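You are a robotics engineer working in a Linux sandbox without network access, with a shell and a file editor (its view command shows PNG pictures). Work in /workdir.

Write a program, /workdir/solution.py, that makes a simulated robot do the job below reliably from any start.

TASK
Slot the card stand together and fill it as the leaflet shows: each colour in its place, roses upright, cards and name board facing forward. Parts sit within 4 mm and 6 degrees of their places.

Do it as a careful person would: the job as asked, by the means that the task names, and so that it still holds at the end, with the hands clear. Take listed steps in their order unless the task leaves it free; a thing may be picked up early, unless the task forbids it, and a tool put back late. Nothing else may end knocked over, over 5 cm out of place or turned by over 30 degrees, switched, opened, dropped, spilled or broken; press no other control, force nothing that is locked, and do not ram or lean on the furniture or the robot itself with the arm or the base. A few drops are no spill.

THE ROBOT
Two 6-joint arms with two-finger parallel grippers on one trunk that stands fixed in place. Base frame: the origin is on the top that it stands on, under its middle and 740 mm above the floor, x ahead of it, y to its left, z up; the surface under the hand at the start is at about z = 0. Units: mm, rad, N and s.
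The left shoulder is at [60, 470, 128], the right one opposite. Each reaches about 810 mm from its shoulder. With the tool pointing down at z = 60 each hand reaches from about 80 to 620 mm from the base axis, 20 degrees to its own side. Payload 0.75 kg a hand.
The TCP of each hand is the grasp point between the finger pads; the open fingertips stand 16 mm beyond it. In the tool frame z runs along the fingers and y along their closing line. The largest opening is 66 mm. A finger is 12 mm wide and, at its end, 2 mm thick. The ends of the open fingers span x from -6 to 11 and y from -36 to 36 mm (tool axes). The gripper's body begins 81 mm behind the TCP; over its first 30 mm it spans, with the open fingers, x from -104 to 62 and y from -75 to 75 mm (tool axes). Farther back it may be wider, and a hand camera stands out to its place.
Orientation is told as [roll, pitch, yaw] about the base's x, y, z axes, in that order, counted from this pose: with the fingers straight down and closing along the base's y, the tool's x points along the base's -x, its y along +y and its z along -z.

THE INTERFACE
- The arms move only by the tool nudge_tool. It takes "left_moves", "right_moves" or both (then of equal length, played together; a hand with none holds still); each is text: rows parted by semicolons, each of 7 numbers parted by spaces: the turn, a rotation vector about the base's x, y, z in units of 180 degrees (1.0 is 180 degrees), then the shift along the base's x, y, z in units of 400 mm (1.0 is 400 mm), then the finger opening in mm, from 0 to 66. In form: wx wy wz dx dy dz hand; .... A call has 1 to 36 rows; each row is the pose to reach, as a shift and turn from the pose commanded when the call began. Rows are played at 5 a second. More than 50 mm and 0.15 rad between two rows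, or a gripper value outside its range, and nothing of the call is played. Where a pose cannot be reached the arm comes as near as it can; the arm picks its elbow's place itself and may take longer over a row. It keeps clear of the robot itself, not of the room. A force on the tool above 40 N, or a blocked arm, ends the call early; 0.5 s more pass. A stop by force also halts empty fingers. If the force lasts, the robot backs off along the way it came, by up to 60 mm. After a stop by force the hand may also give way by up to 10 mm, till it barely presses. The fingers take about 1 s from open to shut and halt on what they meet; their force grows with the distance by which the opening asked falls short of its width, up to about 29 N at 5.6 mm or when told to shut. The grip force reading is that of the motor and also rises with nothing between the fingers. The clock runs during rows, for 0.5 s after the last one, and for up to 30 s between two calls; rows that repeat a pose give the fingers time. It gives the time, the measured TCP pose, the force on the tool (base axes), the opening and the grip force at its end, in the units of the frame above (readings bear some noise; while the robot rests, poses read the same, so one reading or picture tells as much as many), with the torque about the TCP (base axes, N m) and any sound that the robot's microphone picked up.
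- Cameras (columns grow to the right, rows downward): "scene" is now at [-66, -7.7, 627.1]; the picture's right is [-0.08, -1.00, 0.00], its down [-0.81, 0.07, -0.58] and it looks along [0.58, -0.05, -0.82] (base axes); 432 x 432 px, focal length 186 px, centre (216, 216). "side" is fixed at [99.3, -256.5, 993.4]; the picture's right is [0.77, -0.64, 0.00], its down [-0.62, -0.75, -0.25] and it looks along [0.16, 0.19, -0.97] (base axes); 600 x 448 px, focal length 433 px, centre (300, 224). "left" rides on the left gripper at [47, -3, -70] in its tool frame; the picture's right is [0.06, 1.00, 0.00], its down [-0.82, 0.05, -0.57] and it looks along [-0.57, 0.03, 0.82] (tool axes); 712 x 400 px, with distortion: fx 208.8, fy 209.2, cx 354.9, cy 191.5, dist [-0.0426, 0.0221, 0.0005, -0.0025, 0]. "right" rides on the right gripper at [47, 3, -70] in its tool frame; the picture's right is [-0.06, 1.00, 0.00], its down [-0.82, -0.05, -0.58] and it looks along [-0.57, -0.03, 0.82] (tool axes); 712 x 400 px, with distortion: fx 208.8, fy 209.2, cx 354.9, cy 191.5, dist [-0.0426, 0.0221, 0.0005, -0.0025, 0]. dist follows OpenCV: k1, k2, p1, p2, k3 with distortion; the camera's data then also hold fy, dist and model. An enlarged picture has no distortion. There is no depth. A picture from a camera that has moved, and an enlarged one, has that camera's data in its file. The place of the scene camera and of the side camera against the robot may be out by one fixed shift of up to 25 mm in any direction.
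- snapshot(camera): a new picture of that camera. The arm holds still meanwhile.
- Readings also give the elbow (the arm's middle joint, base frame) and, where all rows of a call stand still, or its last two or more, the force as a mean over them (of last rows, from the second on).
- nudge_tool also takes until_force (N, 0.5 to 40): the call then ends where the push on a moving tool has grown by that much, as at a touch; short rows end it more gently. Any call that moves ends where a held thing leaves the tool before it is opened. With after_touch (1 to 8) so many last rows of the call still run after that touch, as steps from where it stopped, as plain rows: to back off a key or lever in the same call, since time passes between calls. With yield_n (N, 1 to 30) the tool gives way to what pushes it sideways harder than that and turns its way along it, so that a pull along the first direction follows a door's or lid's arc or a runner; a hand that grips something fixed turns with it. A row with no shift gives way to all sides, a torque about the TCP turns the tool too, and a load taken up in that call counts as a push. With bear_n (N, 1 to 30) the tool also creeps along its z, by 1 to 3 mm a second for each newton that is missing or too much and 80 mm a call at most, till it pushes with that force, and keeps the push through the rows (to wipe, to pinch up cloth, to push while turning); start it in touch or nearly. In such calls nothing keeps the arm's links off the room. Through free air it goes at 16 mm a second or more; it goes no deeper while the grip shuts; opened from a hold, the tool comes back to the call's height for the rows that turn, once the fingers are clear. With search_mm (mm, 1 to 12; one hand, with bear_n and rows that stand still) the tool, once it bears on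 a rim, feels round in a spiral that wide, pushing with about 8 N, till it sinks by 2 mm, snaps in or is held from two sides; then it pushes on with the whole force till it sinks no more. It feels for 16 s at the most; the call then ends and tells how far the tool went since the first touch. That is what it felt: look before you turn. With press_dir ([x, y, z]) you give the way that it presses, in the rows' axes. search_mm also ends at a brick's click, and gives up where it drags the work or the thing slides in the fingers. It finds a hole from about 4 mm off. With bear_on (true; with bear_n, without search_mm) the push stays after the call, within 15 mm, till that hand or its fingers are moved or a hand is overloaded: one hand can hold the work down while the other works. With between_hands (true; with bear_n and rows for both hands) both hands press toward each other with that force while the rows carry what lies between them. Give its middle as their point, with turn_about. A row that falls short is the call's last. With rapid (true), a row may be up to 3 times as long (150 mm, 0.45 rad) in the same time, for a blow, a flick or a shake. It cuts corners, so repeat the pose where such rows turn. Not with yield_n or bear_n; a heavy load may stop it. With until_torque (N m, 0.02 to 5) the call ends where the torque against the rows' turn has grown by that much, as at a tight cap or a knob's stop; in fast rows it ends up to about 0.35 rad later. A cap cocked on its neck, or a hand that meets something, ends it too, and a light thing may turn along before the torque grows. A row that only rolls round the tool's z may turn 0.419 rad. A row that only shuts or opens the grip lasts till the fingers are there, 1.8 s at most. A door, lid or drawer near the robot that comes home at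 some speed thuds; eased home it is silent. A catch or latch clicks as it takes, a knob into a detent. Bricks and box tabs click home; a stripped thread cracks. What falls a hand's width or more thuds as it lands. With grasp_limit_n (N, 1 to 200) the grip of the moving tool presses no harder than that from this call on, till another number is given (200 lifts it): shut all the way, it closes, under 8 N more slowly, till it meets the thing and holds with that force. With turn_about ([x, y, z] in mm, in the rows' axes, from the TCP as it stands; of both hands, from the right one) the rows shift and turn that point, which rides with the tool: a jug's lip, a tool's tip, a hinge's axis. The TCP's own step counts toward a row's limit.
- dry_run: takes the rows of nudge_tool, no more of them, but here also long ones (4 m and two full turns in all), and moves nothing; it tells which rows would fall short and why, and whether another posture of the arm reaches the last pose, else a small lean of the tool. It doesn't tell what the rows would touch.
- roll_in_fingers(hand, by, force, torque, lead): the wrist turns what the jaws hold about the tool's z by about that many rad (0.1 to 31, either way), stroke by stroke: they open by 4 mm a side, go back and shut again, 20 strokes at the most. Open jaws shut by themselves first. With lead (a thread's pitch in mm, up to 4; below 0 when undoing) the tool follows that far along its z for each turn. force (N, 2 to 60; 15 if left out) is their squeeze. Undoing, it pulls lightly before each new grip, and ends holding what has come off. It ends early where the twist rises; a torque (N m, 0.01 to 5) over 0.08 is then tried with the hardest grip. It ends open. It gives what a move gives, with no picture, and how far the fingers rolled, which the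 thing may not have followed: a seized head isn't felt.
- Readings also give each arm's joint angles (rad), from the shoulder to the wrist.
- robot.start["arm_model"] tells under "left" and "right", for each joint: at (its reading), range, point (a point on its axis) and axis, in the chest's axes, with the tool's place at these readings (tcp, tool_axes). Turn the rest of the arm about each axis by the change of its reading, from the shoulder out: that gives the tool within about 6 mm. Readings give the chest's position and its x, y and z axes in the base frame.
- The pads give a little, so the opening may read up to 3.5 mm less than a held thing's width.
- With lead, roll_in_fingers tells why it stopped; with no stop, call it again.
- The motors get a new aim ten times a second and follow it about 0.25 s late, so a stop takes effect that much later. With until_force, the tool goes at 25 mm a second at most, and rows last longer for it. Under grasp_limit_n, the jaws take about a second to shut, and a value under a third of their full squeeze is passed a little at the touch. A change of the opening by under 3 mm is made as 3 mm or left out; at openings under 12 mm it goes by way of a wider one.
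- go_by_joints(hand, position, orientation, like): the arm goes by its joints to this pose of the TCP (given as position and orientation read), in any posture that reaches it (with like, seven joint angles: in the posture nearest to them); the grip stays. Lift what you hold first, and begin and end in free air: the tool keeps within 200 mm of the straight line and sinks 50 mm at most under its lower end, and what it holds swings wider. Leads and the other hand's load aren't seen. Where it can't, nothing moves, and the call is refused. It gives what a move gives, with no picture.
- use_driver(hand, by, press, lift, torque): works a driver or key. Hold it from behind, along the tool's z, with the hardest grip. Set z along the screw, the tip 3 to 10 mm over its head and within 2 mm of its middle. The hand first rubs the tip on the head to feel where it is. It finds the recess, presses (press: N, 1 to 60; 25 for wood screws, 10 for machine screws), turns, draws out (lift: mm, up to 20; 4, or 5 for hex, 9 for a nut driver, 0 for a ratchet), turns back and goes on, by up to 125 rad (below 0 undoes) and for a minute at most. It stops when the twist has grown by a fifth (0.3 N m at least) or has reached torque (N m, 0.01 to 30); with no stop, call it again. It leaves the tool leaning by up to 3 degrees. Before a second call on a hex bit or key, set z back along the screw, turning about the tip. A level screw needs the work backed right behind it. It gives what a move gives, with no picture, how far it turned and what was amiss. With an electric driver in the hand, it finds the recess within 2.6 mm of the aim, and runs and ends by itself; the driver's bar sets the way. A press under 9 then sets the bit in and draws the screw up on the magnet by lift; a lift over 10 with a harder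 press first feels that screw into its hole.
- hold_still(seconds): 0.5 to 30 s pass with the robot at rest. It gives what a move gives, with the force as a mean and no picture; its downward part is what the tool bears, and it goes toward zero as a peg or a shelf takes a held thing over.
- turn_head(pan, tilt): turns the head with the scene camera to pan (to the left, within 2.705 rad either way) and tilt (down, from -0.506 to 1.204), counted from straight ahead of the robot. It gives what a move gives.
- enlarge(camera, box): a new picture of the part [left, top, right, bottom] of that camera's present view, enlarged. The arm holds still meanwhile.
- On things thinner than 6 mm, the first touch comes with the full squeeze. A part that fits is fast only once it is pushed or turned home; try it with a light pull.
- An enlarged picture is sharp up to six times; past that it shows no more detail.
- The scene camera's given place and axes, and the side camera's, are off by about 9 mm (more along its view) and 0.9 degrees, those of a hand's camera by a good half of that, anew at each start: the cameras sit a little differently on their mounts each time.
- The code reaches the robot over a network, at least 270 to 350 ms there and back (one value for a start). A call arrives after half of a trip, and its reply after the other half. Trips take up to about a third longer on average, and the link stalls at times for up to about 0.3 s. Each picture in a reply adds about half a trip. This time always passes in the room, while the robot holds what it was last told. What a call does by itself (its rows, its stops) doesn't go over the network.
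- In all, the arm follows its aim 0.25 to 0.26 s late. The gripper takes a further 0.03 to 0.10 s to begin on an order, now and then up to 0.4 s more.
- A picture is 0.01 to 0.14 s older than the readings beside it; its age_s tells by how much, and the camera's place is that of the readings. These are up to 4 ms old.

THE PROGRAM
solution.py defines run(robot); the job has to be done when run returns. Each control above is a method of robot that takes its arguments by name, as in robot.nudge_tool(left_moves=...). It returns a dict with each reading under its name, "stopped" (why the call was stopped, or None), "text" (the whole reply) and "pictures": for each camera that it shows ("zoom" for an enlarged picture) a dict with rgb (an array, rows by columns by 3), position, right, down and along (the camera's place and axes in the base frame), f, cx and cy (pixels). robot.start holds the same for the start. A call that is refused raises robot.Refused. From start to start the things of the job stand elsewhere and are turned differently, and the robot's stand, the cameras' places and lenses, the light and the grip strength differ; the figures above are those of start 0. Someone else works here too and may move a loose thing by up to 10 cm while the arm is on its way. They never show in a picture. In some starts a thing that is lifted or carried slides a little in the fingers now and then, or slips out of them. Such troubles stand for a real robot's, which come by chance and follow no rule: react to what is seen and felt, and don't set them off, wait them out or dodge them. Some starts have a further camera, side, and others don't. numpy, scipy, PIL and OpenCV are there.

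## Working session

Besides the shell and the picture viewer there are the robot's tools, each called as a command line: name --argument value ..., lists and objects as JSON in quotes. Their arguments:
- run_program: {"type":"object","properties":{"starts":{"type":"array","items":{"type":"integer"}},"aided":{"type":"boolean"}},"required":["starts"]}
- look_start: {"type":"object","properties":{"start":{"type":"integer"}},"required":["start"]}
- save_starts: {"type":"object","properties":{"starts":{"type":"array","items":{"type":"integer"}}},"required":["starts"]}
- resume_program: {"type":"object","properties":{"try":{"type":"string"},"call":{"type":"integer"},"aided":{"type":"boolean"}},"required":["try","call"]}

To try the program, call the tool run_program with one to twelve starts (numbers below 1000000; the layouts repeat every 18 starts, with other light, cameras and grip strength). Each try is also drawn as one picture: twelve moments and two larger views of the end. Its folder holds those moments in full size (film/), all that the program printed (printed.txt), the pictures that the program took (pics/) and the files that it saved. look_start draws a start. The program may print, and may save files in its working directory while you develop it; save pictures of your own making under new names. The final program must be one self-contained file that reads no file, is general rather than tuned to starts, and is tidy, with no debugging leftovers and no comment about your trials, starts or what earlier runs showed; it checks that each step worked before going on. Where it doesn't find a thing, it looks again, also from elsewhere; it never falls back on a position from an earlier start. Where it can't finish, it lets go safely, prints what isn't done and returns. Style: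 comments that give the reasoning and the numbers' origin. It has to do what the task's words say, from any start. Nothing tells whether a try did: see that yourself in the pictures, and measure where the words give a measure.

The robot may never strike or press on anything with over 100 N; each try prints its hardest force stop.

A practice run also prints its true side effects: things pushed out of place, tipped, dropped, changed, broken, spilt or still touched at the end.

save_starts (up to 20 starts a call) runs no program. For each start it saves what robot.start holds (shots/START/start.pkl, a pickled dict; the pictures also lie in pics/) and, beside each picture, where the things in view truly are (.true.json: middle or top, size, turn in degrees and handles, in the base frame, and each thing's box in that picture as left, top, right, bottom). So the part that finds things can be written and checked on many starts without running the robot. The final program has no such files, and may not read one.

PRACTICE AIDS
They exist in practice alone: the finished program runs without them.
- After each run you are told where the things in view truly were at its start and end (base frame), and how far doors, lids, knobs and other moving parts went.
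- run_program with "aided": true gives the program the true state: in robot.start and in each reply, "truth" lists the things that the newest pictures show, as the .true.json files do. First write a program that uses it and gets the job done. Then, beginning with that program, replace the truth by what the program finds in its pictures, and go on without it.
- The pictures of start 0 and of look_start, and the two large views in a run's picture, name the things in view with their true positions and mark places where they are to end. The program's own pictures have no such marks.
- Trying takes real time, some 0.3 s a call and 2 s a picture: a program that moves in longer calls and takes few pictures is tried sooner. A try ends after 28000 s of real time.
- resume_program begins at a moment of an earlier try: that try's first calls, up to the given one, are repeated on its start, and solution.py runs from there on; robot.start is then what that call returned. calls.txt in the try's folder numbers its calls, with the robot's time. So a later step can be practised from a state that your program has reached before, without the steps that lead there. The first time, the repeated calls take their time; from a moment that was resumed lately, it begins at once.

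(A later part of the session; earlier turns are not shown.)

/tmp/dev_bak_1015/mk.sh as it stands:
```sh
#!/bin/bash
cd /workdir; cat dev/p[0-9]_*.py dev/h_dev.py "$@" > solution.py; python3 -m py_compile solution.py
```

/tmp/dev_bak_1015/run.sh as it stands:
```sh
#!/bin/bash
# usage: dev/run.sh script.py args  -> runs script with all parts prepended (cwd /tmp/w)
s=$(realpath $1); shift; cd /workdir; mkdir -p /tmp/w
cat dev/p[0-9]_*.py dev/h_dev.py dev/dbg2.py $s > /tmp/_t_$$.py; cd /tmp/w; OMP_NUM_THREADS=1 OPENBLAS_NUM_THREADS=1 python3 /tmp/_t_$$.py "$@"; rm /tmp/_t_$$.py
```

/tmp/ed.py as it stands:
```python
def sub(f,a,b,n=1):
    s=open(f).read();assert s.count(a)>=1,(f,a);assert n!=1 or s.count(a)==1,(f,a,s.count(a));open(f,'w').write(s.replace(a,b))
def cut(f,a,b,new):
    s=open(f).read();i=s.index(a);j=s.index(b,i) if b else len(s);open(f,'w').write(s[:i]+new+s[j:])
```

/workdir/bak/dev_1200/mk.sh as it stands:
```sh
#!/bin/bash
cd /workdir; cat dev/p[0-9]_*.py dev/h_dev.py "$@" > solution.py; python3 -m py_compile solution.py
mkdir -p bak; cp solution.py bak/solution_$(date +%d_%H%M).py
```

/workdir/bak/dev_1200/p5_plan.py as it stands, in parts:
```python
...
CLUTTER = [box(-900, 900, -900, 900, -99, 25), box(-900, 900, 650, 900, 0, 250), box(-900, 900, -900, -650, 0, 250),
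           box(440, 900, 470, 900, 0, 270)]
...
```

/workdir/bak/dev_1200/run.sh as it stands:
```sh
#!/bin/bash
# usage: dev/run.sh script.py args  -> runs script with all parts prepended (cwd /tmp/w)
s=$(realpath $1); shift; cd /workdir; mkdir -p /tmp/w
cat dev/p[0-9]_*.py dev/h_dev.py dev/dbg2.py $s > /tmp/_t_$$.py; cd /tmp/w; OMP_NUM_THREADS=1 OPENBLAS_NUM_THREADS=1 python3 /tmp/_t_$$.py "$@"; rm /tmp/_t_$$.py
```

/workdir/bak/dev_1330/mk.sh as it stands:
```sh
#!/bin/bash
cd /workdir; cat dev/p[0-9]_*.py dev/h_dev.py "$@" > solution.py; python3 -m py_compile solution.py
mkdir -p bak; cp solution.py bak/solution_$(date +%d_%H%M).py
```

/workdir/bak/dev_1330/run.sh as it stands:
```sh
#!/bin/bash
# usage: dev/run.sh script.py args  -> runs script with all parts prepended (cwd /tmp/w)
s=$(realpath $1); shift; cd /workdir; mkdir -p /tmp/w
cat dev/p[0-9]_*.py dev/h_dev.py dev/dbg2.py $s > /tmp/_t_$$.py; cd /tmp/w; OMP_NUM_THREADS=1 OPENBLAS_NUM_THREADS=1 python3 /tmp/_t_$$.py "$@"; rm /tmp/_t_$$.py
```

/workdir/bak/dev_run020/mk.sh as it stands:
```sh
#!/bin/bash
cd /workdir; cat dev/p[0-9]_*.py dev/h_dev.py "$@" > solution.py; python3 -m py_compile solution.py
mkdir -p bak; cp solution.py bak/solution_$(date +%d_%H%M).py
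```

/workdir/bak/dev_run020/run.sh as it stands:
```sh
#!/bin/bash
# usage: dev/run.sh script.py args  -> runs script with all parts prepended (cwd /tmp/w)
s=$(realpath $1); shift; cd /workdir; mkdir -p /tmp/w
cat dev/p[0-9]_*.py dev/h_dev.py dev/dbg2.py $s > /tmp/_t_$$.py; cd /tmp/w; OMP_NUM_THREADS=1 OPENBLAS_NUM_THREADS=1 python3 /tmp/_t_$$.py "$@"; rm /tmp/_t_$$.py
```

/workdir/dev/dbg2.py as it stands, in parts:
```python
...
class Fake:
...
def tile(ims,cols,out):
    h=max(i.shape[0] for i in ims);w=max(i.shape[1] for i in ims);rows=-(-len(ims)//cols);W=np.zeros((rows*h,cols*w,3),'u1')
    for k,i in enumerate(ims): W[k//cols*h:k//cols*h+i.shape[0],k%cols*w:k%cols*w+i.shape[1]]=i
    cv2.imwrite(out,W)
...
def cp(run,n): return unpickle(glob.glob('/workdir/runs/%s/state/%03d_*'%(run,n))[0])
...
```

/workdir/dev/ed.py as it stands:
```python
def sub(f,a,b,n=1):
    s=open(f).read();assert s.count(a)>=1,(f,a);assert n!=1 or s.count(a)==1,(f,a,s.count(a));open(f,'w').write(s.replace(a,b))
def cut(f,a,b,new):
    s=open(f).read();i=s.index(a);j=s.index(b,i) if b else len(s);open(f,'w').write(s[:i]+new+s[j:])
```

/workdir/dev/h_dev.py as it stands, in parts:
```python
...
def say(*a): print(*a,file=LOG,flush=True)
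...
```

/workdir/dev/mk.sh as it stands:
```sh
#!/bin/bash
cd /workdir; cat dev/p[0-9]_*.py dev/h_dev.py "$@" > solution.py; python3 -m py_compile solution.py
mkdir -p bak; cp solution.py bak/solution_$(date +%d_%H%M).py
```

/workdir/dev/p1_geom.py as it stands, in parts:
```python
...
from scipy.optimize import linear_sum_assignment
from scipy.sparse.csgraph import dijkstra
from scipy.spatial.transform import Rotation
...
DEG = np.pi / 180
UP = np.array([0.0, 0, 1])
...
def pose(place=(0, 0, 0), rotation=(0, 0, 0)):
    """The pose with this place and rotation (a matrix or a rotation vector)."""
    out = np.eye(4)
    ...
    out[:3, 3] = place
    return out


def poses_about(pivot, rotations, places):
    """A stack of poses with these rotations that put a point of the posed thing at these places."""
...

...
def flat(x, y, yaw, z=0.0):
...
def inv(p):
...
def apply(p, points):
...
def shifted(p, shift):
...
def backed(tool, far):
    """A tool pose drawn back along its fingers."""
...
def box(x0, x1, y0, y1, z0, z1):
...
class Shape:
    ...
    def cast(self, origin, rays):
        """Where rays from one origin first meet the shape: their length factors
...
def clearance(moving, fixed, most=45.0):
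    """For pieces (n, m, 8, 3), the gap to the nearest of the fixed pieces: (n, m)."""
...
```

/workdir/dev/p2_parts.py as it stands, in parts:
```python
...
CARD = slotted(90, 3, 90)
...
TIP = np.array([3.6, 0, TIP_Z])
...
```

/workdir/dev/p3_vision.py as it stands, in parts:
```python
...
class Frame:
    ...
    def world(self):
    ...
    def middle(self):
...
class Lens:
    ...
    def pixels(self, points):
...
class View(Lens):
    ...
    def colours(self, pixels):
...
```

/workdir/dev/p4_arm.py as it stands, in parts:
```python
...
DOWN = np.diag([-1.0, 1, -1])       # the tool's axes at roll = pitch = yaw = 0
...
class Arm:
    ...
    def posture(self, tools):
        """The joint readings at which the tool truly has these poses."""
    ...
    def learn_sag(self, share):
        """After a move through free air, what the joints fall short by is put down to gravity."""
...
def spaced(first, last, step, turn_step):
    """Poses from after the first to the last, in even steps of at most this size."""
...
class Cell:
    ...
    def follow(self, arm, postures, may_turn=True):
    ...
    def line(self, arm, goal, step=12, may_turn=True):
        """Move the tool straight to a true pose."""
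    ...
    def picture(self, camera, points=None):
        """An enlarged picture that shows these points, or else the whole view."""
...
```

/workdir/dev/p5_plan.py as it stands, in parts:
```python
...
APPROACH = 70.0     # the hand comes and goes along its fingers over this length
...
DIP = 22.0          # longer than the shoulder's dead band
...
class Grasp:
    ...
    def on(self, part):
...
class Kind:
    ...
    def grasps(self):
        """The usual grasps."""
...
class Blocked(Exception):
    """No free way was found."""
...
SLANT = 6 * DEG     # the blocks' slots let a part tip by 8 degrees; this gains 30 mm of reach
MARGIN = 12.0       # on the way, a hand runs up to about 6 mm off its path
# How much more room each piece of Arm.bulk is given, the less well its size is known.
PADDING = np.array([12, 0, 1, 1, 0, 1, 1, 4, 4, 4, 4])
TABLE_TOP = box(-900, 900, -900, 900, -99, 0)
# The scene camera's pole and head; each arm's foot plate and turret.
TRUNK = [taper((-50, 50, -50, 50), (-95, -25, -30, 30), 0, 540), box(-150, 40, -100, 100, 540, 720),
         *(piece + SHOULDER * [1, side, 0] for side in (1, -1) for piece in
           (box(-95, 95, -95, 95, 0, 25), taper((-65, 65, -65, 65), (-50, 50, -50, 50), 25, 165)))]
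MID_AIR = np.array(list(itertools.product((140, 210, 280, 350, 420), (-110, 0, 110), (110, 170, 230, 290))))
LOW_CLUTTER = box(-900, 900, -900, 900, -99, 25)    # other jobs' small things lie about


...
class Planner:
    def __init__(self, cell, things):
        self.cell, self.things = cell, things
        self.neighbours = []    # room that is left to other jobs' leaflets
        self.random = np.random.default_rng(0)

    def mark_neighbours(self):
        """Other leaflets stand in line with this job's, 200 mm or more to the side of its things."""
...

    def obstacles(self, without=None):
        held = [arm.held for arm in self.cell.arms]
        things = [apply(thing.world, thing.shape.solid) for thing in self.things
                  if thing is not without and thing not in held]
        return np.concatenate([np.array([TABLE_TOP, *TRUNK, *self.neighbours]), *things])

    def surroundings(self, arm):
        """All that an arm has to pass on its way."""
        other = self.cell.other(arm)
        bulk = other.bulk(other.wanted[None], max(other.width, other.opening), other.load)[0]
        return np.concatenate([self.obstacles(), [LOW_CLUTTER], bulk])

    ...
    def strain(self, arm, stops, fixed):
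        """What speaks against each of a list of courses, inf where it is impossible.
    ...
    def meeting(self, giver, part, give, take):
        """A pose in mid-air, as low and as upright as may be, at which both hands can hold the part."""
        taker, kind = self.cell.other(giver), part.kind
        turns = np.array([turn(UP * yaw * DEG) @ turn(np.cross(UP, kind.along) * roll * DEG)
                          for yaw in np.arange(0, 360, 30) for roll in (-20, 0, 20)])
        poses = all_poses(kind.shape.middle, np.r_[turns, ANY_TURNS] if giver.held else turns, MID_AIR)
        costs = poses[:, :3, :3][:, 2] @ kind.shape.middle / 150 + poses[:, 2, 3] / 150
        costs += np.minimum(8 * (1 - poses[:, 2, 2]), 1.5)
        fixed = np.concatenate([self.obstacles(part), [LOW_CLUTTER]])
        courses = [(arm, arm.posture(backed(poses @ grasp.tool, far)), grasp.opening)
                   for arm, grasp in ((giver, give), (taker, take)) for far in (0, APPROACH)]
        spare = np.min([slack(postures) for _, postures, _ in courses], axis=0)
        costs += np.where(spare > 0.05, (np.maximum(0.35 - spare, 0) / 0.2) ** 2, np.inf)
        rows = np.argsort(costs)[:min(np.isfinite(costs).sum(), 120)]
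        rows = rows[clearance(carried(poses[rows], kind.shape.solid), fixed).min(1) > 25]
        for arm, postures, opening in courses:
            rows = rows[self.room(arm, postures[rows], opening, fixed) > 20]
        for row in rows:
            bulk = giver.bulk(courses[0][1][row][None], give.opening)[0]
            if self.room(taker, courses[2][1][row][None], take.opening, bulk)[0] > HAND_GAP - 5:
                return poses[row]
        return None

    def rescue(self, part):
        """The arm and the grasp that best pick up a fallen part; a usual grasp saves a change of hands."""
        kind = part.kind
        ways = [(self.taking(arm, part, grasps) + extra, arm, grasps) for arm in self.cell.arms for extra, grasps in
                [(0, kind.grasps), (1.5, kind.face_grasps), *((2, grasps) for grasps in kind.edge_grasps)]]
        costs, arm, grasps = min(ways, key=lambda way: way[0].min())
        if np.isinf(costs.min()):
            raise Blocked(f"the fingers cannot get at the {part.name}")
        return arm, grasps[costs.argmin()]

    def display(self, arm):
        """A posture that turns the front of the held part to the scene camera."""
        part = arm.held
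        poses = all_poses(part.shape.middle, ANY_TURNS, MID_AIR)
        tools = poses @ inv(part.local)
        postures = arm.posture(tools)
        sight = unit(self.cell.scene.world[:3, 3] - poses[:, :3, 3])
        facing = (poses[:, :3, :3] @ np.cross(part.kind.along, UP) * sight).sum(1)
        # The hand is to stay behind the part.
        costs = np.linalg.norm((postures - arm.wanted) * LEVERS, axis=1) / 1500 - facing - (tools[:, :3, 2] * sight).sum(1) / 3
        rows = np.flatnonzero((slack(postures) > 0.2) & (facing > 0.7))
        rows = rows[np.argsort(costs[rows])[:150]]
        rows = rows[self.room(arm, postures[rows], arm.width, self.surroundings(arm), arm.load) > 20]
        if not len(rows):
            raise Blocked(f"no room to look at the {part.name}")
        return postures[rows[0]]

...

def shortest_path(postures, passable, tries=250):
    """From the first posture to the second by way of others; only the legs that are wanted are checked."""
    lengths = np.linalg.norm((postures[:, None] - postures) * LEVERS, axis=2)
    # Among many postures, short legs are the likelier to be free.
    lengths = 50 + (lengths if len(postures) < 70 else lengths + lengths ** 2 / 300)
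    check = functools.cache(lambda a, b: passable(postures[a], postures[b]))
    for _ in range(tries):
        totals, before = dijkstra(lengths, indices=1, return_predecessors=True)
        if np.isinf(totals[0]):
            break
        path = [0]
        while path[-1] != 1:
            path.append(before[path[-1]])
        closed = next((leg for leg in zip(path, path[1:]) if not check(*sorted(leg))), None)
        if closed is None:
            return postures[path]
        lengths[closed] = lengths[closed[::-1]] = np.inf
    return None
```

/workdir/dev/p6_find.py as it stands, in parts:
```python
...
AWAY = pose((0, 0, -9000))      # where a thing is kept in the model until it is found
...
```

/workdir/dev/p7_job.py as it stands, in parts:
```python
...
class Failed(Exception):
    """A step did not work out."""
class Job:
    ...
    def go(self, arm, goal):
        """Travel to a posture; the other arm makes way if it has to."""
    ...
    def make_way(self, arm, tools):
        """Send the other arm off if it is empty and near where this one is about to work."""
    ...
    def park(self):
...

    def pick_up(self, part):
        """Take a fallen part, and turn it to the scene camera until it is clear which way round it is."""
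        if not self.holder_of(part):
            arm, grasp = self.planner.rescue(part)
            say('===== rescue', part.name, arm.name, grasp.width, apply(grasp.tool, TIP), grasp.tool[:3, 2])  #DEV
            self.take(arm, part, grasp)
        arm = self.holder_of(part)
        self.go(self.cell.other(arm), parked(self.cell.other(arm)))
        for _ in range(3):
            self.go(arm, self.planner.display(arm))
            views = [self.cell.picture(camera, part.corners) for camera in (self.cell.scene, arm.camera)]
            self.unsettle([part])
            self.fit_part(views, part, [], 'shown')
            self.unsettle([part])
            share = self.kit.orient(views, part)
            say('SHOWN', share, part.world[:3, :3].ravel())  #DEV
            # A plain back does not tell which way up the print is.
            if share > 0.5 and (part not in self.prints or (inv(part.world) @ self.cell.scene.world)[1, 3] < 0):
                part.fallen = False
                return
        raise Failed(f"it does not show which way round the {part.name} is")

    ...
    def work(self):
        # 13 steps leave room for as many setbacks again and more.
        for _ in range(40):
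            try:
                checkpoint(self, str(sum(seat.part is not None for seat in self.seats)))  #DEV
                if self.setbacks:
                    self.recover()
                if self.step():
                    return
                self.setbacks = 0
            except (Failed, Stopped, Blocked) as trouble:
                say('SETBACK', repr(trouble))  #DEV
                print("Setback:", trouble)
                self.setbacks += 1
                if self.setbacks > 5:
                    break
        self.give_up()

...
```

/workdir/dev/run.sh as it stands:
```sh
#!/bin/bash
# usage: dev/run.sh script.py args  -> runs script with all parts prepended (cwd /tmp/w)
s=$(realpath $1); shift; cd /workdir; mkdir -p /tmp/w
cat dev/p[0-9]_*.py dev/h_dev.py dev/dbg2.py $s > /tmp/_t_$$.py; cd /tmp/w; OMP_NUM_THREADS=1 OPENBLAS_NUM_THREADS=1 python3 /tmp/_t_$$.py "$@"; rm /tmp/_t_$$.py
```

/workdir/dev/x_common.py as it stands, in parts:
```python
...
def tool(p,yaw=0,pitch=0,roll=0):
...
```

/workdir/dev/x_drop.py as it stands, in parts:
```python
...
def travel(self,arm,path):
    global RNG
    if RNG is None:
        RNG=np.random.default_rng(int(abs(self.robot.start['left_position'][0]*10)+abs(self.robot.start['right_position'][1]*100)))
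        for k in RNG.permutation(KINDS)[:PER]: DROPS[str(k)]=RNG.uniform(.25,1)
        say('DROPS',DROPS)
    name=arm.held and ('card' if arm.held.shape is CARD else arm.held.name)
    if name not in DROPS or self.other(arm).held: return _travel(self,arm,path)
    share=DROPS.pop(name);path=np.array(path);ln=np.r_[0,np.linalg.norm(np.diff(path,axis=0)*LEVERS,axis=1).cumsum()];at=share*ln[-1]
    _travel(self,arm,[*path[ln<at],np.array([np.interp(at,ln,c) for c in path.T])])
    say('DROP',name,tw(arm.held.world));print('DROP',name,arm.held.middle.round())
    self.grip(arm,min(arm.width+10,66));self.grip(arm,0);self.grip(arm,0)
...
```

View /tmp/v.png

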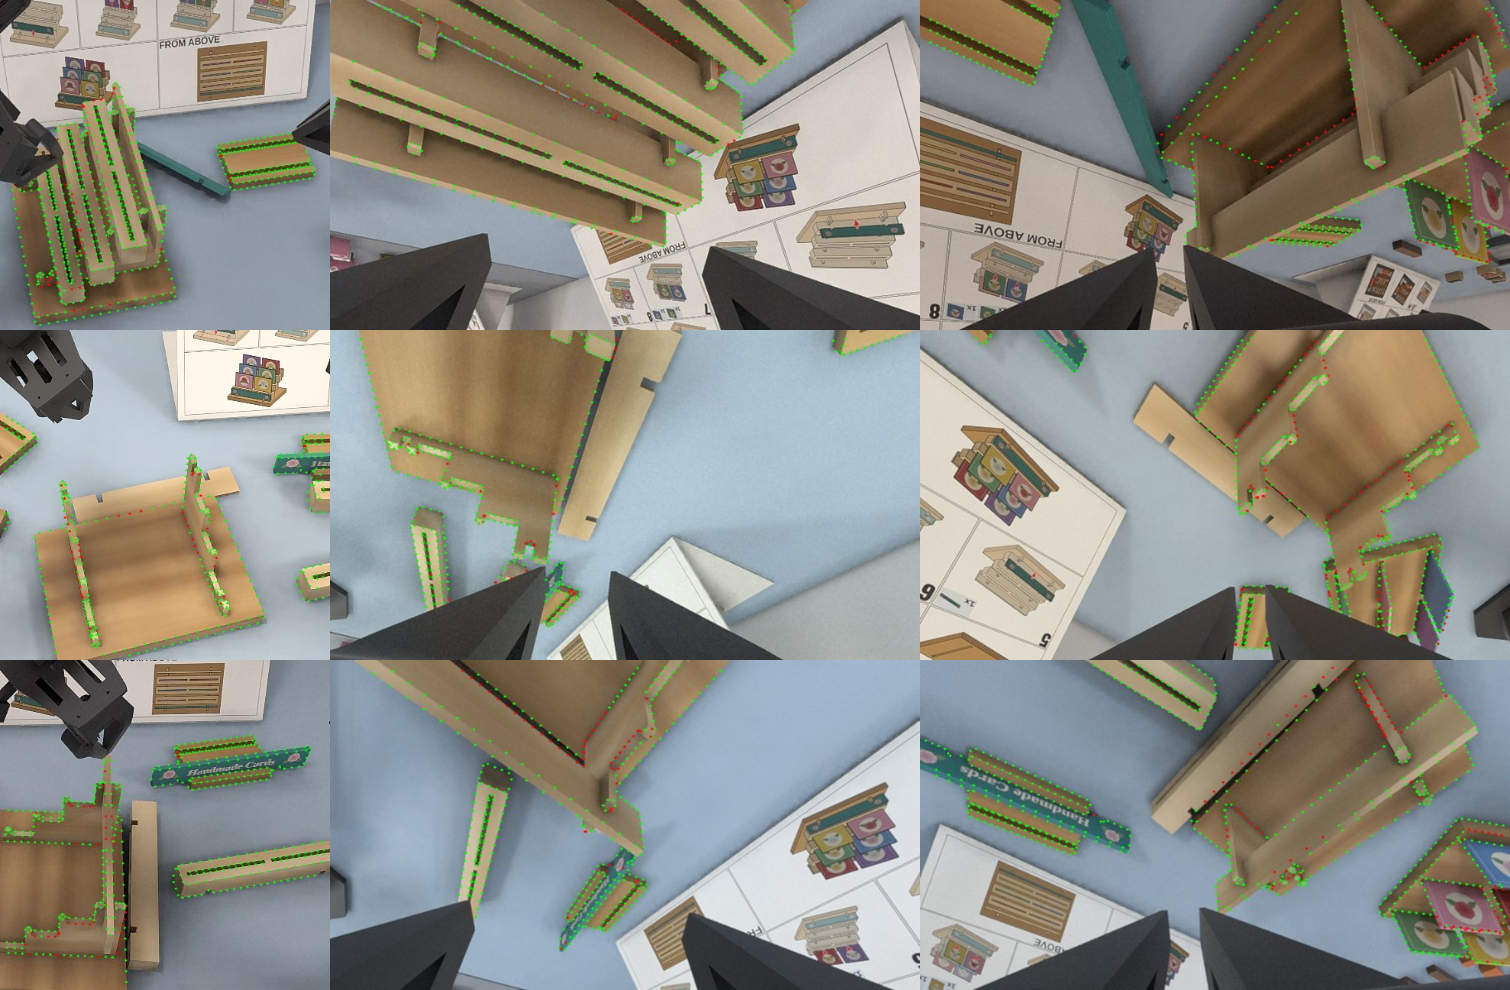

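View /workdir/start0/pics/000_side.png

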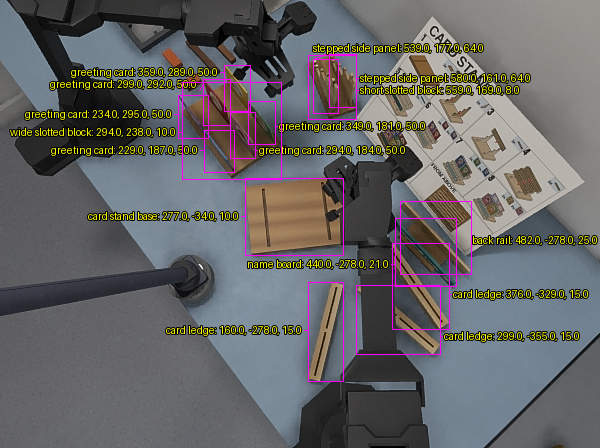

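```bash
cd /workdir/dev; cat > t21.py <<'E'
ims=[]
for k in (0,1,4,5,7,10,13,16):
    j=Job(Fake(k));v=j.cell.lenses[j.cell.scene]
    g=np.mgrid[-200:200:2,-500:500:2,0:1].transpose(1,2,3,0)[:,:,0]
    im=v.colours(v.pixels(g))[::-1,::-1,::-1].clip(0,255).astype('u1').copy()
    for x in (0,-50,-100): cv2.line(im,(0,int(99.5-x/2)),(20,int(99.5-x/2)),(0,0,255))
    ims.append(im);print(k,v.colours(v.pixels(np.array([[[-110,200,0],[-110,-200,0.]]]))),j.cell.scene.world[:3,3],j.cell.scene.world[:3,2])
tile(ims,2,'/tmp/v.png')
E
./run.sh t21.py
```

```text
0 [[[70.25 70.37 74.71]
  [76.02 76.02 81.09]]] [-66.   -7.7 627.1] [ 0.58 -0.05 -0.82]
1 [[[ 85.92  83.69  86.91]
  [ 99.22  97.74 101.49]]] [-77.6 -14.3 617.2] [ 0.48 -0.08 -0.88]
4 [[[117.1  113.96 113.26]
  [150.46 146.01 143.96]]] [-63.    1.4 630.1] [ 0.6   0.01 -0.8 ]
5 [[[ 96.64  96.91 100.16]
  [119.93 119.32 122.03]]] [-62.5 -16.9 632.4] [ 0.61 -0.11 -0.78]
7 [[[ 73.4   74.39  76.64]
  [103.6  104.16 106.08]]] [-74.9  19.3 620.3] [ 0.5   0.11 -0.86]
10 [[[169.32 191.12 211.35]
  [155.34 175.99 196.27]]] [-71.2 -10.6 622.3] [ 0.53 -0.06 -0.85]
13 [[[ 87.46  92.27  98.19]
  [100.2  105.11 111.6 ]]] [-73.1   5.1 620.2] [ 0.51  0.03 -0.86]
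16 [[[ 76.15  84.13  95.25]
  [106.05 114.8  128.96]]] [-80.1  -1.1 614.3] [ 0.45 -0.01 -0.89]
```

View /tmp/v.png

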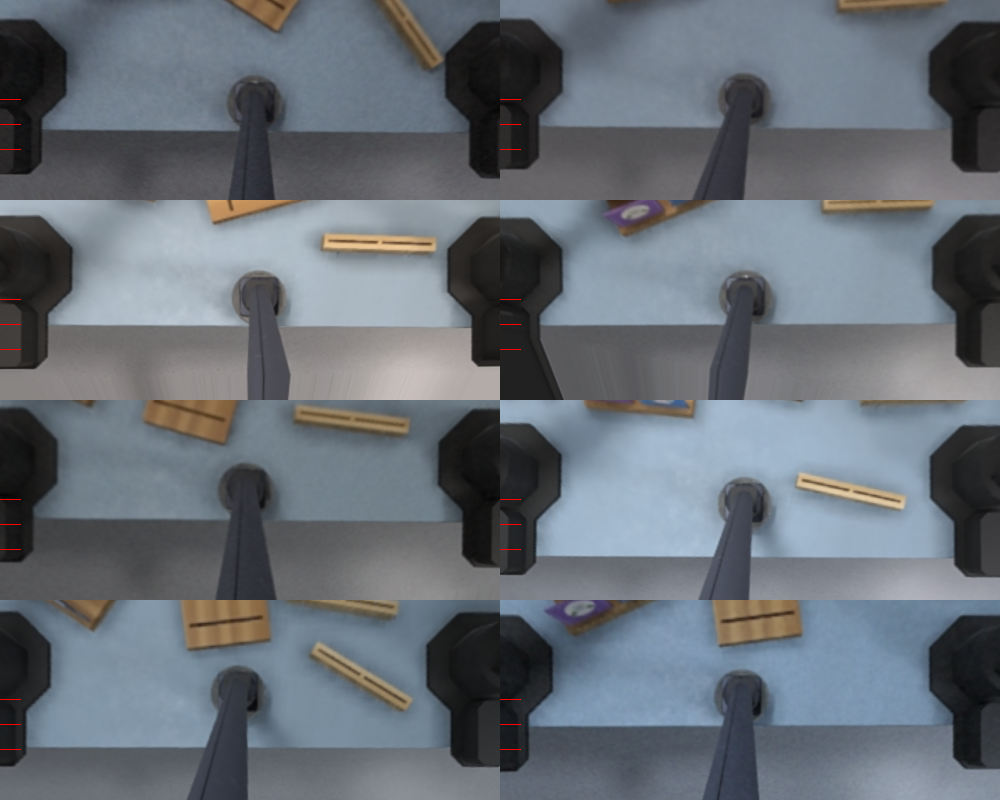

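```bash
cd /workdir/dev; cat > /tmp/e5.py <<'E'
from ed import *
f='p5_plan.py'
sub(f,'''TABLE_TOP = box(-900, 900, -900, 900, -99, 0)
# The scene camera's pole and head; each arm's foot plate and turret.''','''# The scene camera's pole and head; each arm's foot plate, its turret and the box behind it.''')
sub(f,'''(-50, 50, -50, 50), 25, 165)))]''','''(-50, 50, -50, 50), 25, 165),
            box(-195, 0, -60, 60, -150, 90)))]''')
sub(f,'''LOW_CLUTTER = box(-900, 900, -900, 900, -99, 25)    # other jobs' small things lie about
''','''CLUTTER = 25.0      # other jobs' small things lie about, up to this height
''')
sub(f,'''        self.random = np.random.default_rng(0)

    def mark''','''        self.edge = -900.0      # where the table ends behind the robot, once that is known
        self.random = np.random.default_rng(0)

    def mark''')
sub(f,'''    def obstacles(self, without=None):
''','''    def obstacles(self, without=None, level=0.0):
        """The table, taken to be so high, and then all that stands on it."""
''')
sub(f,"np.array([TABLE_TOP, *TRUNK, *self.neighbours])","np.array([box(self.edge, 900, -900, 900, -99, level), *TRUNK, *self.neighbours])")
sub(f,"np.concatenate([self.obstacles(), [LOW_CLUTTER], bulk])","np.concatenate([self.obstacles(level=CLUTTER), bulk])")
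sub(f,"np.concatenate([self.obstacles(part), [LOW_CLUTTER]])","self.obstacles(part, CLUTTER)")
sub(f,'''        """The arm and the grasp that best pick up a fallen part; a usual grasp saves a change of hands."""''',
'''        """The arm and the grasp, if any, that best pick up a fallen part; a usual grasp saves a change of hands."""''')
sub(f,'''        if np.isinf(costs.min()):
            raise Blocked(f"the fingers cannot get at the {part.name}")
        return arm, grasps[costs.argmin()]
''','''        return (arm, grasps[costs.argmin()]) if np.isfinite(costs.min()) else None

    def dragging(self, part):
        """An arm, and the tool poses by which its shut fingers, set on top of a fallen part, draw
        it into the open. A card is too wide to pinch: it goes part way over the table's edge."""
        fixed, step = self.obstacles(part), 20
        shifts = np.mgrid[-26:27, -26:27, 0:1].reshape(3, -1).T * step
        shifts = shifts[np.argsort(np.linalg.norm(shifts, axis=1))]
        room = clearance(apply(part.world, part.shape.solid) + shifts[:, None, None], fixed[1:], 80.0).min(1)
        inland = part.middle[0] + shifts[:, 0] - self.edge - BALANCE_MARGIN
        if part.shape is CARD:
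            # The hand that takes it has to pass between the pole and the arm's foot.
            poorness = np.where(inland < step, abs(abs(part.middle[1] + shifts[:, 1]) - 210) / 20, np.inf)
        else:
            poorness = (80 - np.minimum(room, inland - 80)) / 15
        poorness[0] += 2
        free = (room > min(room[0], 0) - 1.5) & (inland > 0)
        free[0] = True
        above = apply(inv(part.world), part.middle + 200 * UP)
        top = part.middle + (200 - min(200, *part.shape.cast(above, -part.world[2:3, :3])[0])) * UP
        turns = Rotation.from_euler("zyz", [(roll, tilt, heading) for roll in range(0, 360, 45) for tilt, heading in
                                            [(0, 0), *((22, heading) for heading in range(0, 360, 45))]], degrees=True)
        tools = poses_about(TIP, turns.as_matrix() @ DOWN, top)
        best = np.inf, None
        for arm in self.cell.arms:
            costs = self.strain(arm, [(backed(tools, far), 0) for far in (2, APPROACH)], fixed) + 10 * (1 + tools[:, 2, 2])
            for row in np.argsort(costs + abs(arm.posture(tools)[:, 5]) / 10)[:min(np.isfinite(costs).sum(), 4)]:
                course = poses_about(np.zeros(3), np.tile(tools[row, :3, :3], (len(shifts), 1, 1)), tools[row, :3, 3] + shifts)
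                cells = np.flatnonzero(free)
                cells = cells[np.isfinite(self.strain(arm, [(backed(course[cells], 2), 0)], fixed))]
                apart = np.linalg.norm(shifts[cells, None] - shifts[cells], axis=2)
                totals, before = dijkstra((apart < 1.5 * step) * apart * (1 + 2 * (room[cells] < 12)) / 150,
                                          indices=0, return_predecessors=True)
                path = [(totals + poorness[cells]).argmin()]
                cost = (totals + poorness[cells])[path[0]] + costs[row]
                while path[-1] != 0 and np.isfinite(cost):
                    path.append(before[path[-1]])
                way = list(course[cells[path[::-1]]])
                if part.shape is CARD:
                    way.append(shifted(way[-1], (-inland[cells[path[0]]], 0, 0)))
                if cost < best[0] and len(way) > 1:
                    best = cost, (arm, np.array(way))
        if best[1] is None:
            raise Blocked(f"the fingers cannot get at the {part.name}")
        return best[1]
''')
sub(f,'''MARGIN = 12.0 ''','''BALANCE_MARGIN = 15.0   # a card's middle stays this far inside the table's edge
MARGIN = 12.0 ''')
f='p7_job.py'
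sub(f,'''    def pick_up(self, part):''','''    def find_edge(self):
        """Where the blue table gives way to the grey floor behind the robot."""
        self.park()
        strip = np.moveaxis(np.mgrid[-220:0, -300:301:20, 0:1][..., 0], 0, -1)
        view = self.cell.picture(self.cell.scene, strip.reshape(-1, 3))
        seen = view.colours(view.pixels(strip))
        blueness = np.median(seen[..., 2] / (seen[..., 0] + 1), axis=1)
        steps = blueness[8:] - blueness[:-8]
        say('EDGE', strip[steps.argmax() + 4, 0, 0], steps.max())  #DEV
        if steps.max() < 0.1:
            raise Failed("the table's edge does not show")
        self.planner.edge = strip[steps.argmax() + 4, 0, 0]

    def drag(self, part):
        if part.shape is CARD:
            self.find_edge()
        arm, tools = self.planner.dragging(part)
        say('===== drag', part.name, arm.name, tools[0, :3, 2], tools[:, :2, 3].round().tolist())  #DEV
        self.make_way(arm, tools)
        arm.opening = 0
        self.go(arm, arm.posture(backed(tools[0], APPROACH)))
        self.cell.line(arm, backed(tools[0], DIP))
        arm.learn_sag(0.7)
        self.doubtful[part] = part.middle + (tools[-1] - tools[0])[:3, 3]
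        # At 1.8 N/mm, the arm presses with about 8 N.
        tools = [backed(tools[0], DIP), *shifted(tools, -4.5 * UP), shifted(tools[-1], 45 * UP)]
        self.cell.follow(arm, arm.posture(np.array([tool for a, b in zip(tools, tools[1:]) for tool in spaced(a, b, 7, 0.1)])))
        raise Failed(f"the {part.name} had to be drawn out")

    def pick_up(self, part):''')
sub(f,'''            arm, grasp = self.planner.rescue(part)
''','''            arm, grasp = self.planner.rescue(part) or self.drag(part)
''')
sub(f,"if self.setbacks > 5:","if self.setbacks > 7:")
E
python3 /tmp/e5.py
cat > t22.py <<'E'
for run,n in (('022_start1',422),('022_start4',264),('022_start9',303)):
    j=cp(run,n);j.planner.edge=-900
    part=next(p for p in j.kit.things if p.fallen);t0=time.process_time()
    arm,tools=j.planner.dragging(part)
    print(run,part.name,part.middle,arm.name,tools[0,:3,2],tools[:,:3,3].round().tolist(),time.process_time()-t0)
    part.local=shifted(part.local,(tools[-1]-tools[0])[:3,3]);r=j.planner.rescue(part);print('  then',r and (r[0].name,r[1].width,apply(r[1].tool,TIP),r[1].tool[:3,2]))
j=cp('022_start1',422);j.kit.board.local=AWAY;part=j.kit.cards[0];part.parent=None;part.fallen=True
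for e in (-45,-80,-115):
  j.planner.edge=e
  for x,y,yaw in ((200,0,20),(480,-220,0),(430,330,45),(130,130,70)):
    part.local=flat(x,y,yaw*DEG,1.5)@pose(rotation=(np.pi/2,0,0))@pose(-CARD.middle);t0=time.process_time()
    try: arm,tools=j.planner.dragging(part)
    except Blocked: print(e,x,y,'blocked');continue
    part.local=shifted(part.local,(tools[-1]-tools[0])[:3,3]);r=j.planner.rescue(part)
    print(e,x,y,arm.name,tools[0,:3,2],len(tools),part.middle,'%.0fs'%(time.process_time()-t0),'then',r and (r[0].name,apply(r[1].tool,TIP),r[1].on(part)[:3,2],r[0].posture(r[1].on(part))))
E
./run.sh t22.py
```

```text
022_start1 name board [ 463.1  -191.85   13.11] right [ 0.    0.37 -0.93] [[466.0, -195.0, 33.0], [446.0, -215.0, 33.0], [426.0, -235.0, 33.0], [406.0, -255.0, 33.0], [386.0, -255.0, 33.0], [366.0, -275.0, 33.0], [346.0, -275.0, 33.0], [326.0, -275.0, 33.0], [306.0, -275.0, 33.0], [286.0, -275.0, 33.0], [266.0, -275.0, 33.0], [246.0, -275.0, 33.0], [226.0, -275.0, 33.0], [206.0, -275.0, 33.0], [186.0, -275.0, 33.0], [166.0, -275.0, 33.0], [146.0, -275.0, 33.0], [126.0, -255.0, 33.0], [106.0, -235.0, 33.0], [86.0, -215.0, 33.0]] 0.274303689
  then ('right', np.float64(6.0), array([ 0.,  0., 14.]), array([0.26, 0.  , 0.97]))
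022_start4 back rail [371.66 -11.68   3.46] right [-0.26  0.26 -0.93] [[378.0, -13.0, 21.0], [398.0, -13.0, 21.0], [418.0, 7.0, 21.0]] 0.3619678820000001
  then ('left', np.float64(40.0), array([-0. , -2.6, 20. ]), array([-0., -1.,  0.]))
022_start9 ledge [ 297.29 -135.12   13.02] right [ 0.    0.37 -0.93] [[300.0, -139.0, 42.0], [280.0, -139.0, 42.0]] 0.33364305399999994
  then None
-45 200 0 right [ 0.  0. -1.] 14 [ -30.  -200.     1.5] 1s then ('right', array([-34.,   0.,  11.]), array([1.  , 0.09, 0.  ]), array([ 2.47,  0.95,  1.62, -0.83,  1.94,  1.15]))
-45 480 -220 right [ 0.  0. -1.] 41 [ -30.  -620.     1.5] 0s then ('right', array([-34.,   0.,  11.]), array([ 0.5 ,  0.87, -0.  ]), array([-2.23,  0.85,  1.9 , -0.13,  1.92,  1.52]))
-45 430 330 blocked
-45 130 130 blocked
-80 200 0 right [ 0.  0. -1.] 16 [ -65.  -200.     1.5] 1s then None
-80 480 -220 blocked
-80 430 330 left [ 0.37  0.   -0.93] 31 [-65.  630.    1.5] 0s then None
-80 130 130 left [ 0.  0. -1.] 11 [-65.  210.    1.5] 0s then None
-115 200 0 blocked
-115 480 -220 blocked
-115 430 330 left [ 0.37  0.   -0.93] 32 [-100.   630.     1.5] 0s then None
-115 130 130 left [ 0.  0. -1.] 13 [-100.   210.     1.5] 0s then None
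```

```bash
cd /workdir/dev; cat > /tmp/e6.py <<'E'
from ed import *
f='p5_plan.py'
cut(f,'    def dragging(self, part):','    def display(','''    def presses(self, arm, part):
        """A few tool poses at which the shut fingers touch the top of a fallen part, over its middle."""
        above = apply(inv(part.world), part.middle + 200 * UP)
        top = part.middle + (200 - min(200, *part.shape.cast(above, -part.world[2:3, :3])[0])) * UP
        turns = Rotation.from_euler("zyz", list(itertools.product(range(0, 360, 45), (0, 20, 40), range(0, 360, 45))), degrees=True)
        tools = poses_about(TIP, turns.as_matrix() @ DOWN, top)
        costs = self.strain(arm, [(backed(tools, far), 0) for far in (2, APPROACH)], self.obstacles(part))
        costs += 4 * (1 + tools[:, 2, 2]) + 2 * self.random.random(len(costs))
        return tools[np.argsort(costs)[:min(np.isfinite(costs).sum(), 12)]]

    def dragging(self, part):
        """An arm, and the tool poses by which it draws a fallen part to where the fingers get round it.
        A card is too wide to pinch: it goes part way over the table's edge."""
        fixed, step, lying = self.obstacles(part), 20, part.local
        shifts = np.mgrid[-28:29, -28:29, 0:1].reshape(3, -1).T * float(step)
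        shifts = shifts[np.argsort(np.linalg.norm(shifts, axis=1))]
        # The grid's last row puts the part's middle just so far inside the edge.
        last = self.edge + (15 if part.shape is CARD else 110) - part.middle[0]
        shifts = shifts[(shifts[:, 0] > min(last - step, -1)) & (abs(part.middle + shifts)[:, 1] < max(400, abs(part.middle[1]) + 1))]
        shifts[1:, 0] = np.maximum(shifts[1:, 0], last)
        room = clearance(apply(part.world, part.shape.solid) + shifts[:, None, None], fixed[1:], 50.0).min(1)
        # It may go on touching what it touches now.
        shifts, room = shifts[room > min(room[0], 0) - 1.5], room[room > min(room[0], 0) - 1.5]
        ends = np.where(shifts[:, 0] == last, 0, np.inf) if part.shape is CARD else (50 - room) / 15
        apart = np.linalg.norm(shifts[:, None] - shifts, axis=2)
        legs = csr_array((apart < 1.5 * step) * apart * (1 + 2 * (room < 12)) / 150)
        ways = []
        for arm in self.cell.arms:
            for tool in self.presses(arm, part):
                course = poses_about(np.zeros(3), np.tile(tool[:3, :3], (len(shifts), 1, 1)), tool[:3, 3] + shifts)
                cells = np.flatnonzero(np.isfinite(self.strain(arm, [(backed(course, 2), 0)], fixed)))
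                totals, before = dijkstra(legs[cells][:, cells], indices=0, return_predecessors=True)
                totals += ends[cells] + 4 * (1 + tool[2, 2])
                ways += [(totals[end], cells[end], end, before, arm, course[cells]) for end in np.flatnonzero(np.isfinite(totals))[1:]]
        tried = []
        for _, cell, end, before, arm, course in sorted(ways, key=lambda way: way[0]):
            if len(tried) < 60 and (apart[cell, tried] > (1 if part.shape is CARD else 1.5 * step)).all():
                tried.append(cell)
                part.local = shifted(lying, shifts[cell])
                possible, part.local = self.rescue(part), lying
                if possible:
                    return arm, course[path_back(before, end)[::-1]]
        raise Blocked(f"the fingers cannot get at the {part.name}")

''')
sub(f,'''BALANCE_MARGIN = 15.0   # a card's middle stays this far inside the table's edge
''','')
sub(f,'''def shortest_path(''','''def path_back(before, node):
    return [node] + (path_back(before, before[node]) if before[node] >= 0 else [])


def shortest_path(''')
sub(f,'''        path = [0]
        while path[-1] != 1:
            path.append(before[path[-1]])
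''','''        path = path_back(before, 0)
''')
sub('p1_geom.py','from scipy.sparse.csgraph','from scipy.sparse import csr_array\nfrom scipy.sparse.csgraph')
E
python3 /tmp/e6.py
cat > t22.py <<'E'
if sys.argv[1]=='a':
  for run,n in (('022_start1',422),('022_start4',264),('022_start9',303)):
    j=cp(run,n);j.planner.edge=-60
    part=next(p for p in j.kit.things if p.fallen);t0=time.process_time()
    try: arm,tools=j.planner.dragging(part)
    except Blocked: print(run,'blocked',time.process_time()-t0);continue
    print(run,part.name,part.middle,arm.name,tools[0,:3,2],tools[:,:3,3].round().tolist(),time.process_time()-t0)
    part.local=shifted(part.local,(tools[-1]-tools[0])[:3,3]);r=j.planner.rescue(part);print('  then',r and (r[0].name,r[1].width,apply(r[1].tool,TIP),r[1].tool[:3,2]))
else:
  j=cp('022_start1',422);j.kit.board.local=AWAY;part=j.kit.cards[0];part.parent=None;part.fallen=True
  e=j.planner.edge=int(sys.argv[1])
  for x,y,yaw in ((170,0,20),(170,0,0),(170,0,45),(170,0,70),(480,-230,0),(430,330,45),(100,130,70)):
    part.local=flat(x,y,yaw*DEG,1.5)@pose(rotation=(np.pi/2,0,0))@pose(-CARD.middle);t0=time.process_time()
    try: arm,tools=j.planner.dragging(part)
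    except Blocked: print(e,x,y,yaw,'blocked','%.0fs'%(time.process_time()-t0));continue
    part.local=shifted(part.local,(tools[-1]-tools[0])[:3,3]);r=j.planner.rescue(part)
    print(e,x,y,yaw,arm.name,tools[0,:3,2],len(tools),part.middle,'%.0fs'%(time.process_time()-t0),'then',r and (r[0].name,apply(r[1].tool,TIP),r[1].on(part)[:3,2],r[0].posture(r[1].on(part))))
E
for a in a -45 -70 -90 -115; do ./run.sh t22.py $a > /tmp/o_$a.txt 2>&1 & done; wait; cat /tmp/o_a.txt /tmp/o_-{45,70,90,115}.txt | sed 's/array//g' | cut -c1-330
```

```text
022_start1 name board [ 463.1  -191.85   13.11] right [-0.24  0.24 -0.94] [[464.0, -198.0, 32.0], [444.0, -218.0, 32.0], [424.0, -238.0, 32.0], [404.0, -258.0, 32.0], [384.0, -258.0, 32.0], [364.0, -278.0, 32.0], [344.0, -278.0, 32.0], [324.0, -298.0, 32.0], [304.0, -298.0, 32.0]] 0.7334679239999999
  then ('right', np.float64(6.0), ([ 0.,  0., 14.]), ([0., 0., 1.]))
022_start4 back rail [371.66 -11.68   3.46] left [-0.24 -0.24 -0.94] [[375.0, -4.0, 21.0], [395.0, -4.0, 21.0], [415.0, 16.0, 21.0]] 1.01010103
  then ('left', np.float64(40.0), ([-0. , -2.6, 20. ]), ([-0., -1.,  0.]))
022_start9 ledge [ 297.29 -135.12   13.02] right [ 0.    0.34 -0.94] [[297.0, -144.0, 40.0], [317.0, -144.0, 40.0], [337.0, -144.0, 40.0], [357.0, -144.0, 40.0]] 1.285039479
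  then ('right', np.float64(30.0), ([44.33, -2.51, 15.  ]), ([-0.26, -0.97,  0.  ]))
-45 170 0 20 left [ 0.  0. -1.] 13 [-30.  160.    1.5] 1s then ('left', ([-34.,   0.,  77.]), ([ 0.98, -0.17,  0.  ]), ([-2.36,  0.95,  1.58,  1.02,  1.93,  2.22]))
-45 170 0 0 left [ 0.  0. -1.] 13 [-30.  160.    1.5] 1s then ('right', ([-34.,   0.,  77.]), ([ 0.64,  0.77, -0.  ]), ([ 2.12,  1.09,  1.25, -1.78,  1.3 ,  0.8 ]))
-45 170 0 45 left [ 0.  0. -1.] 12 [-30.  160.    1.5] 1s then ('left', ([-34.,   0.,  45.]), ([ 0.97, -0.26,  0.  ]), ([-2.41,  0.91,  1.68,  1.04,  1.88, -0.96]))
-45 170 0 70 left [ 0.  0. -1.] 13 [-30.  160.    1.5] 1s then ('right', ([ 0.,  0., 11.]), ([0.57, 0.82, 0.  ]), ([ 2.06,  1.15,  1.12, -1.87,  1.18,  0.76]))
-45 480 -230 0 right [ 0.  0. -1.] 27 [ -30.  -250.     1.5] 1s then ('right', ([-34.,   0.,  11.]), ([ 1., -0.,  0.]), ([ 2.49,  0.92,  1.7 , -0.7 ,  1.94,  1.24]))
-45 430 330 45 blocked 0s
-45 100 130 70 left [ 0.  0. -1.] 8 [-30.  150.    1.5] 1s then ('right', ([ 0.,  0., 11.]), ([0.57, 0.82, 0.  ]), ([ 2.07,  1.12,  1.18, -1.87,  1.19,  0.79]))
-70 170 0 20 left [ 0.  0. -1.] 14 [-55.  140.    1.5] 1s then ('right', ([-34.,   0.,  45.]), ([ 0.64,  0.77, -0.  ]), ([ 2.16,  1.13,  1.17, -1.75,  1.32,  0.75]))
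-70 170 0 0 left [ 0.  0. -1.] 14 [-55.  140.    1.5] 1s then ('right', ([-34.,   0.,  77.]), ([ 0.64,  0.77, -0.  ]), ([ 2.18,  1.08,  1.27, -1.74,  1.35,  0.81]))
-70 170 0 45 left [ 0.  0. -1.] 13 [-55.  160.    1.5] 1s then ('left', ([-34.,   0.,  45.]), ([ 0.97, -0.26,  0.  ]), ([-2.45,  0.95,  1.58,  1.02,  1.93, -0.92]))
-70 170 0 70 left [ 0.  0. -1.] 14 [-55.  140.    1.5] 1s then ('right', ([-34.,   0.,  11.]), ([0.57, 0.82, 0.  ]), ([ 2.17,  1.08,  1.29, -1.81,  1.28,  0.83]))
-70 480 -230 0 right [ 0.  0. -1.] 28 [ -55.  -170.     1.5] 1s then ('right', ([-34.,   0.,  11.]), ([ 0.97,  0.26, -0.  ]), ([ 2.48,  0.97,  1.56, -1.  ,  1.89,  1.06]))
-70 430 330 45 blocked 0s
-70 100 130 70 left [ 0.  0. -1.] 9 [-55.  150.    1.5] 1s then ('right', ([-34.,   0.,  11.]), ([0.57, 0.82, 0.  ]), ([ 2.16,  1.1 ,  1.24, -1.81,  1.27,  0.8 ]))
-90 170 0 20 left [ 0.  0. -1.] 15 [-75.  140.    1.5] 1s then ('right', ([-34.,   0.,  45.]), ([ 0.64,  0.77, -0.  ]), ([ 2.19,  1.16,  1.09, -1.72,  1.33,  0.7 ]))
-90 170 0 0 left [ 0.  0. -1.] 15 [-75.  140.    1.5] 1s then ('right', ([-34.,   0.,  77.]), ([ 0.5 ,  0.87, -0.  ]), ([ 2.19,  1.03,  1.42, -1.89,  1.26,  0.92]))
-90 170 0 45 left [ 0.  0. -1.] 15 [-75.  160.    1.5] 1s then ('left', ([-34.,   0.,  45.]), ([ 0.97, -0.26,  0.  ]), ([-2.48,  0.98,  1.5 ,  1.01,  1.97, -0.89]))
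-90 170 0 70 left [ 0.  0. -1.] 15 [-75.  140.    1.5] 1s then ('right', ([-34.,   0.,  11.]), ([0.57, 0.82, 0.  ]), ([ 2.21,  1.11,  1.22, -1.78,  1.3 ,  0.78]))
-90 480 -230 0 right [ 0.  0. -1.] 29 [ -75.  -190.     1.5] 1s then ('left', ([-34.,   0.,  11.]), ([ 0.5 , -0.87,  0.  ]), ([-2.12,  1.13,  1.15,  1.89,  1.24, -0.64]))
-90 430 330 45 blocked 0s
-90 100 130 70 left [ 0.  0. -1.] 10 [-75.  150.    1.5] 1s then ('right', ([-34.,   0.,  11.]), ([0.57, 0.82, 0.  ]), ([ 2.19,  1.13,  1.16, -1.78,  1.28,  0.75]))
-115 170 0 20 left [ 0.  0. -1.] 17 [-100.   140.     1.5] 1s then ('right', ([-34.,   0.,  77.]), ([ 0.64,  0.77, -0.  ]), ([ 2.24,  1.12,  1.2 , -1.69,  1.38,  0.76]))
-115 170 0 0 left [ 0.  0. -1.] 17 [-100.   140.     1.5] 1s then ('right', ([-34.,   0.,  77.]), ([ 0.5 ,  0.87, -0.  ]), ([ 2.23,  1.06,  1.33, -1.84,  1.27,  0.86]))
-115 170 0 45 right [ 0.  0. -1.] 16 [-100.  -140.     1.5] 1s then ('left', ([-34.,   0.,  11.]), ([ 0.5 , -0.87,  0.  ]), ([-2.2 ,  1.15,  1.09,  1.83,  1.28, -0.58]))
-115 170 0 70 left [ 0.  0. -1.] 17 [-100.   140.     1.5] 1s then ('right', ([-34.,   0.,  11.]), ([0.57, 0.82, 0.  ]), ([ 2.24,  1.15,  1.11, -1.74,  1.31,  0.72]))
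-115 480 -230 0 blocked 1s
-115 430 330 45 blocked 0s
-115 100 130 70 left [ 0.  0. -1.] 11 [-100.   110.     1.5] 1s then ('right', ([-34.,   0.,  11.]), ([0.57, 0.82, 0.  ]), ([ 2.28,  1.09,  1.27, -1.73,  1.36,  0.8 ]))
```

```bash
cd /workdir/dev; sed -i "s/        say('DROPS',DROPS)/        DROPS['card']=RNG.uniform(.15,.85);say('DROPS',DROPS)/" x_drop.py; ./mk.sh dev/x_drop.py
```

```text
(no output)
```

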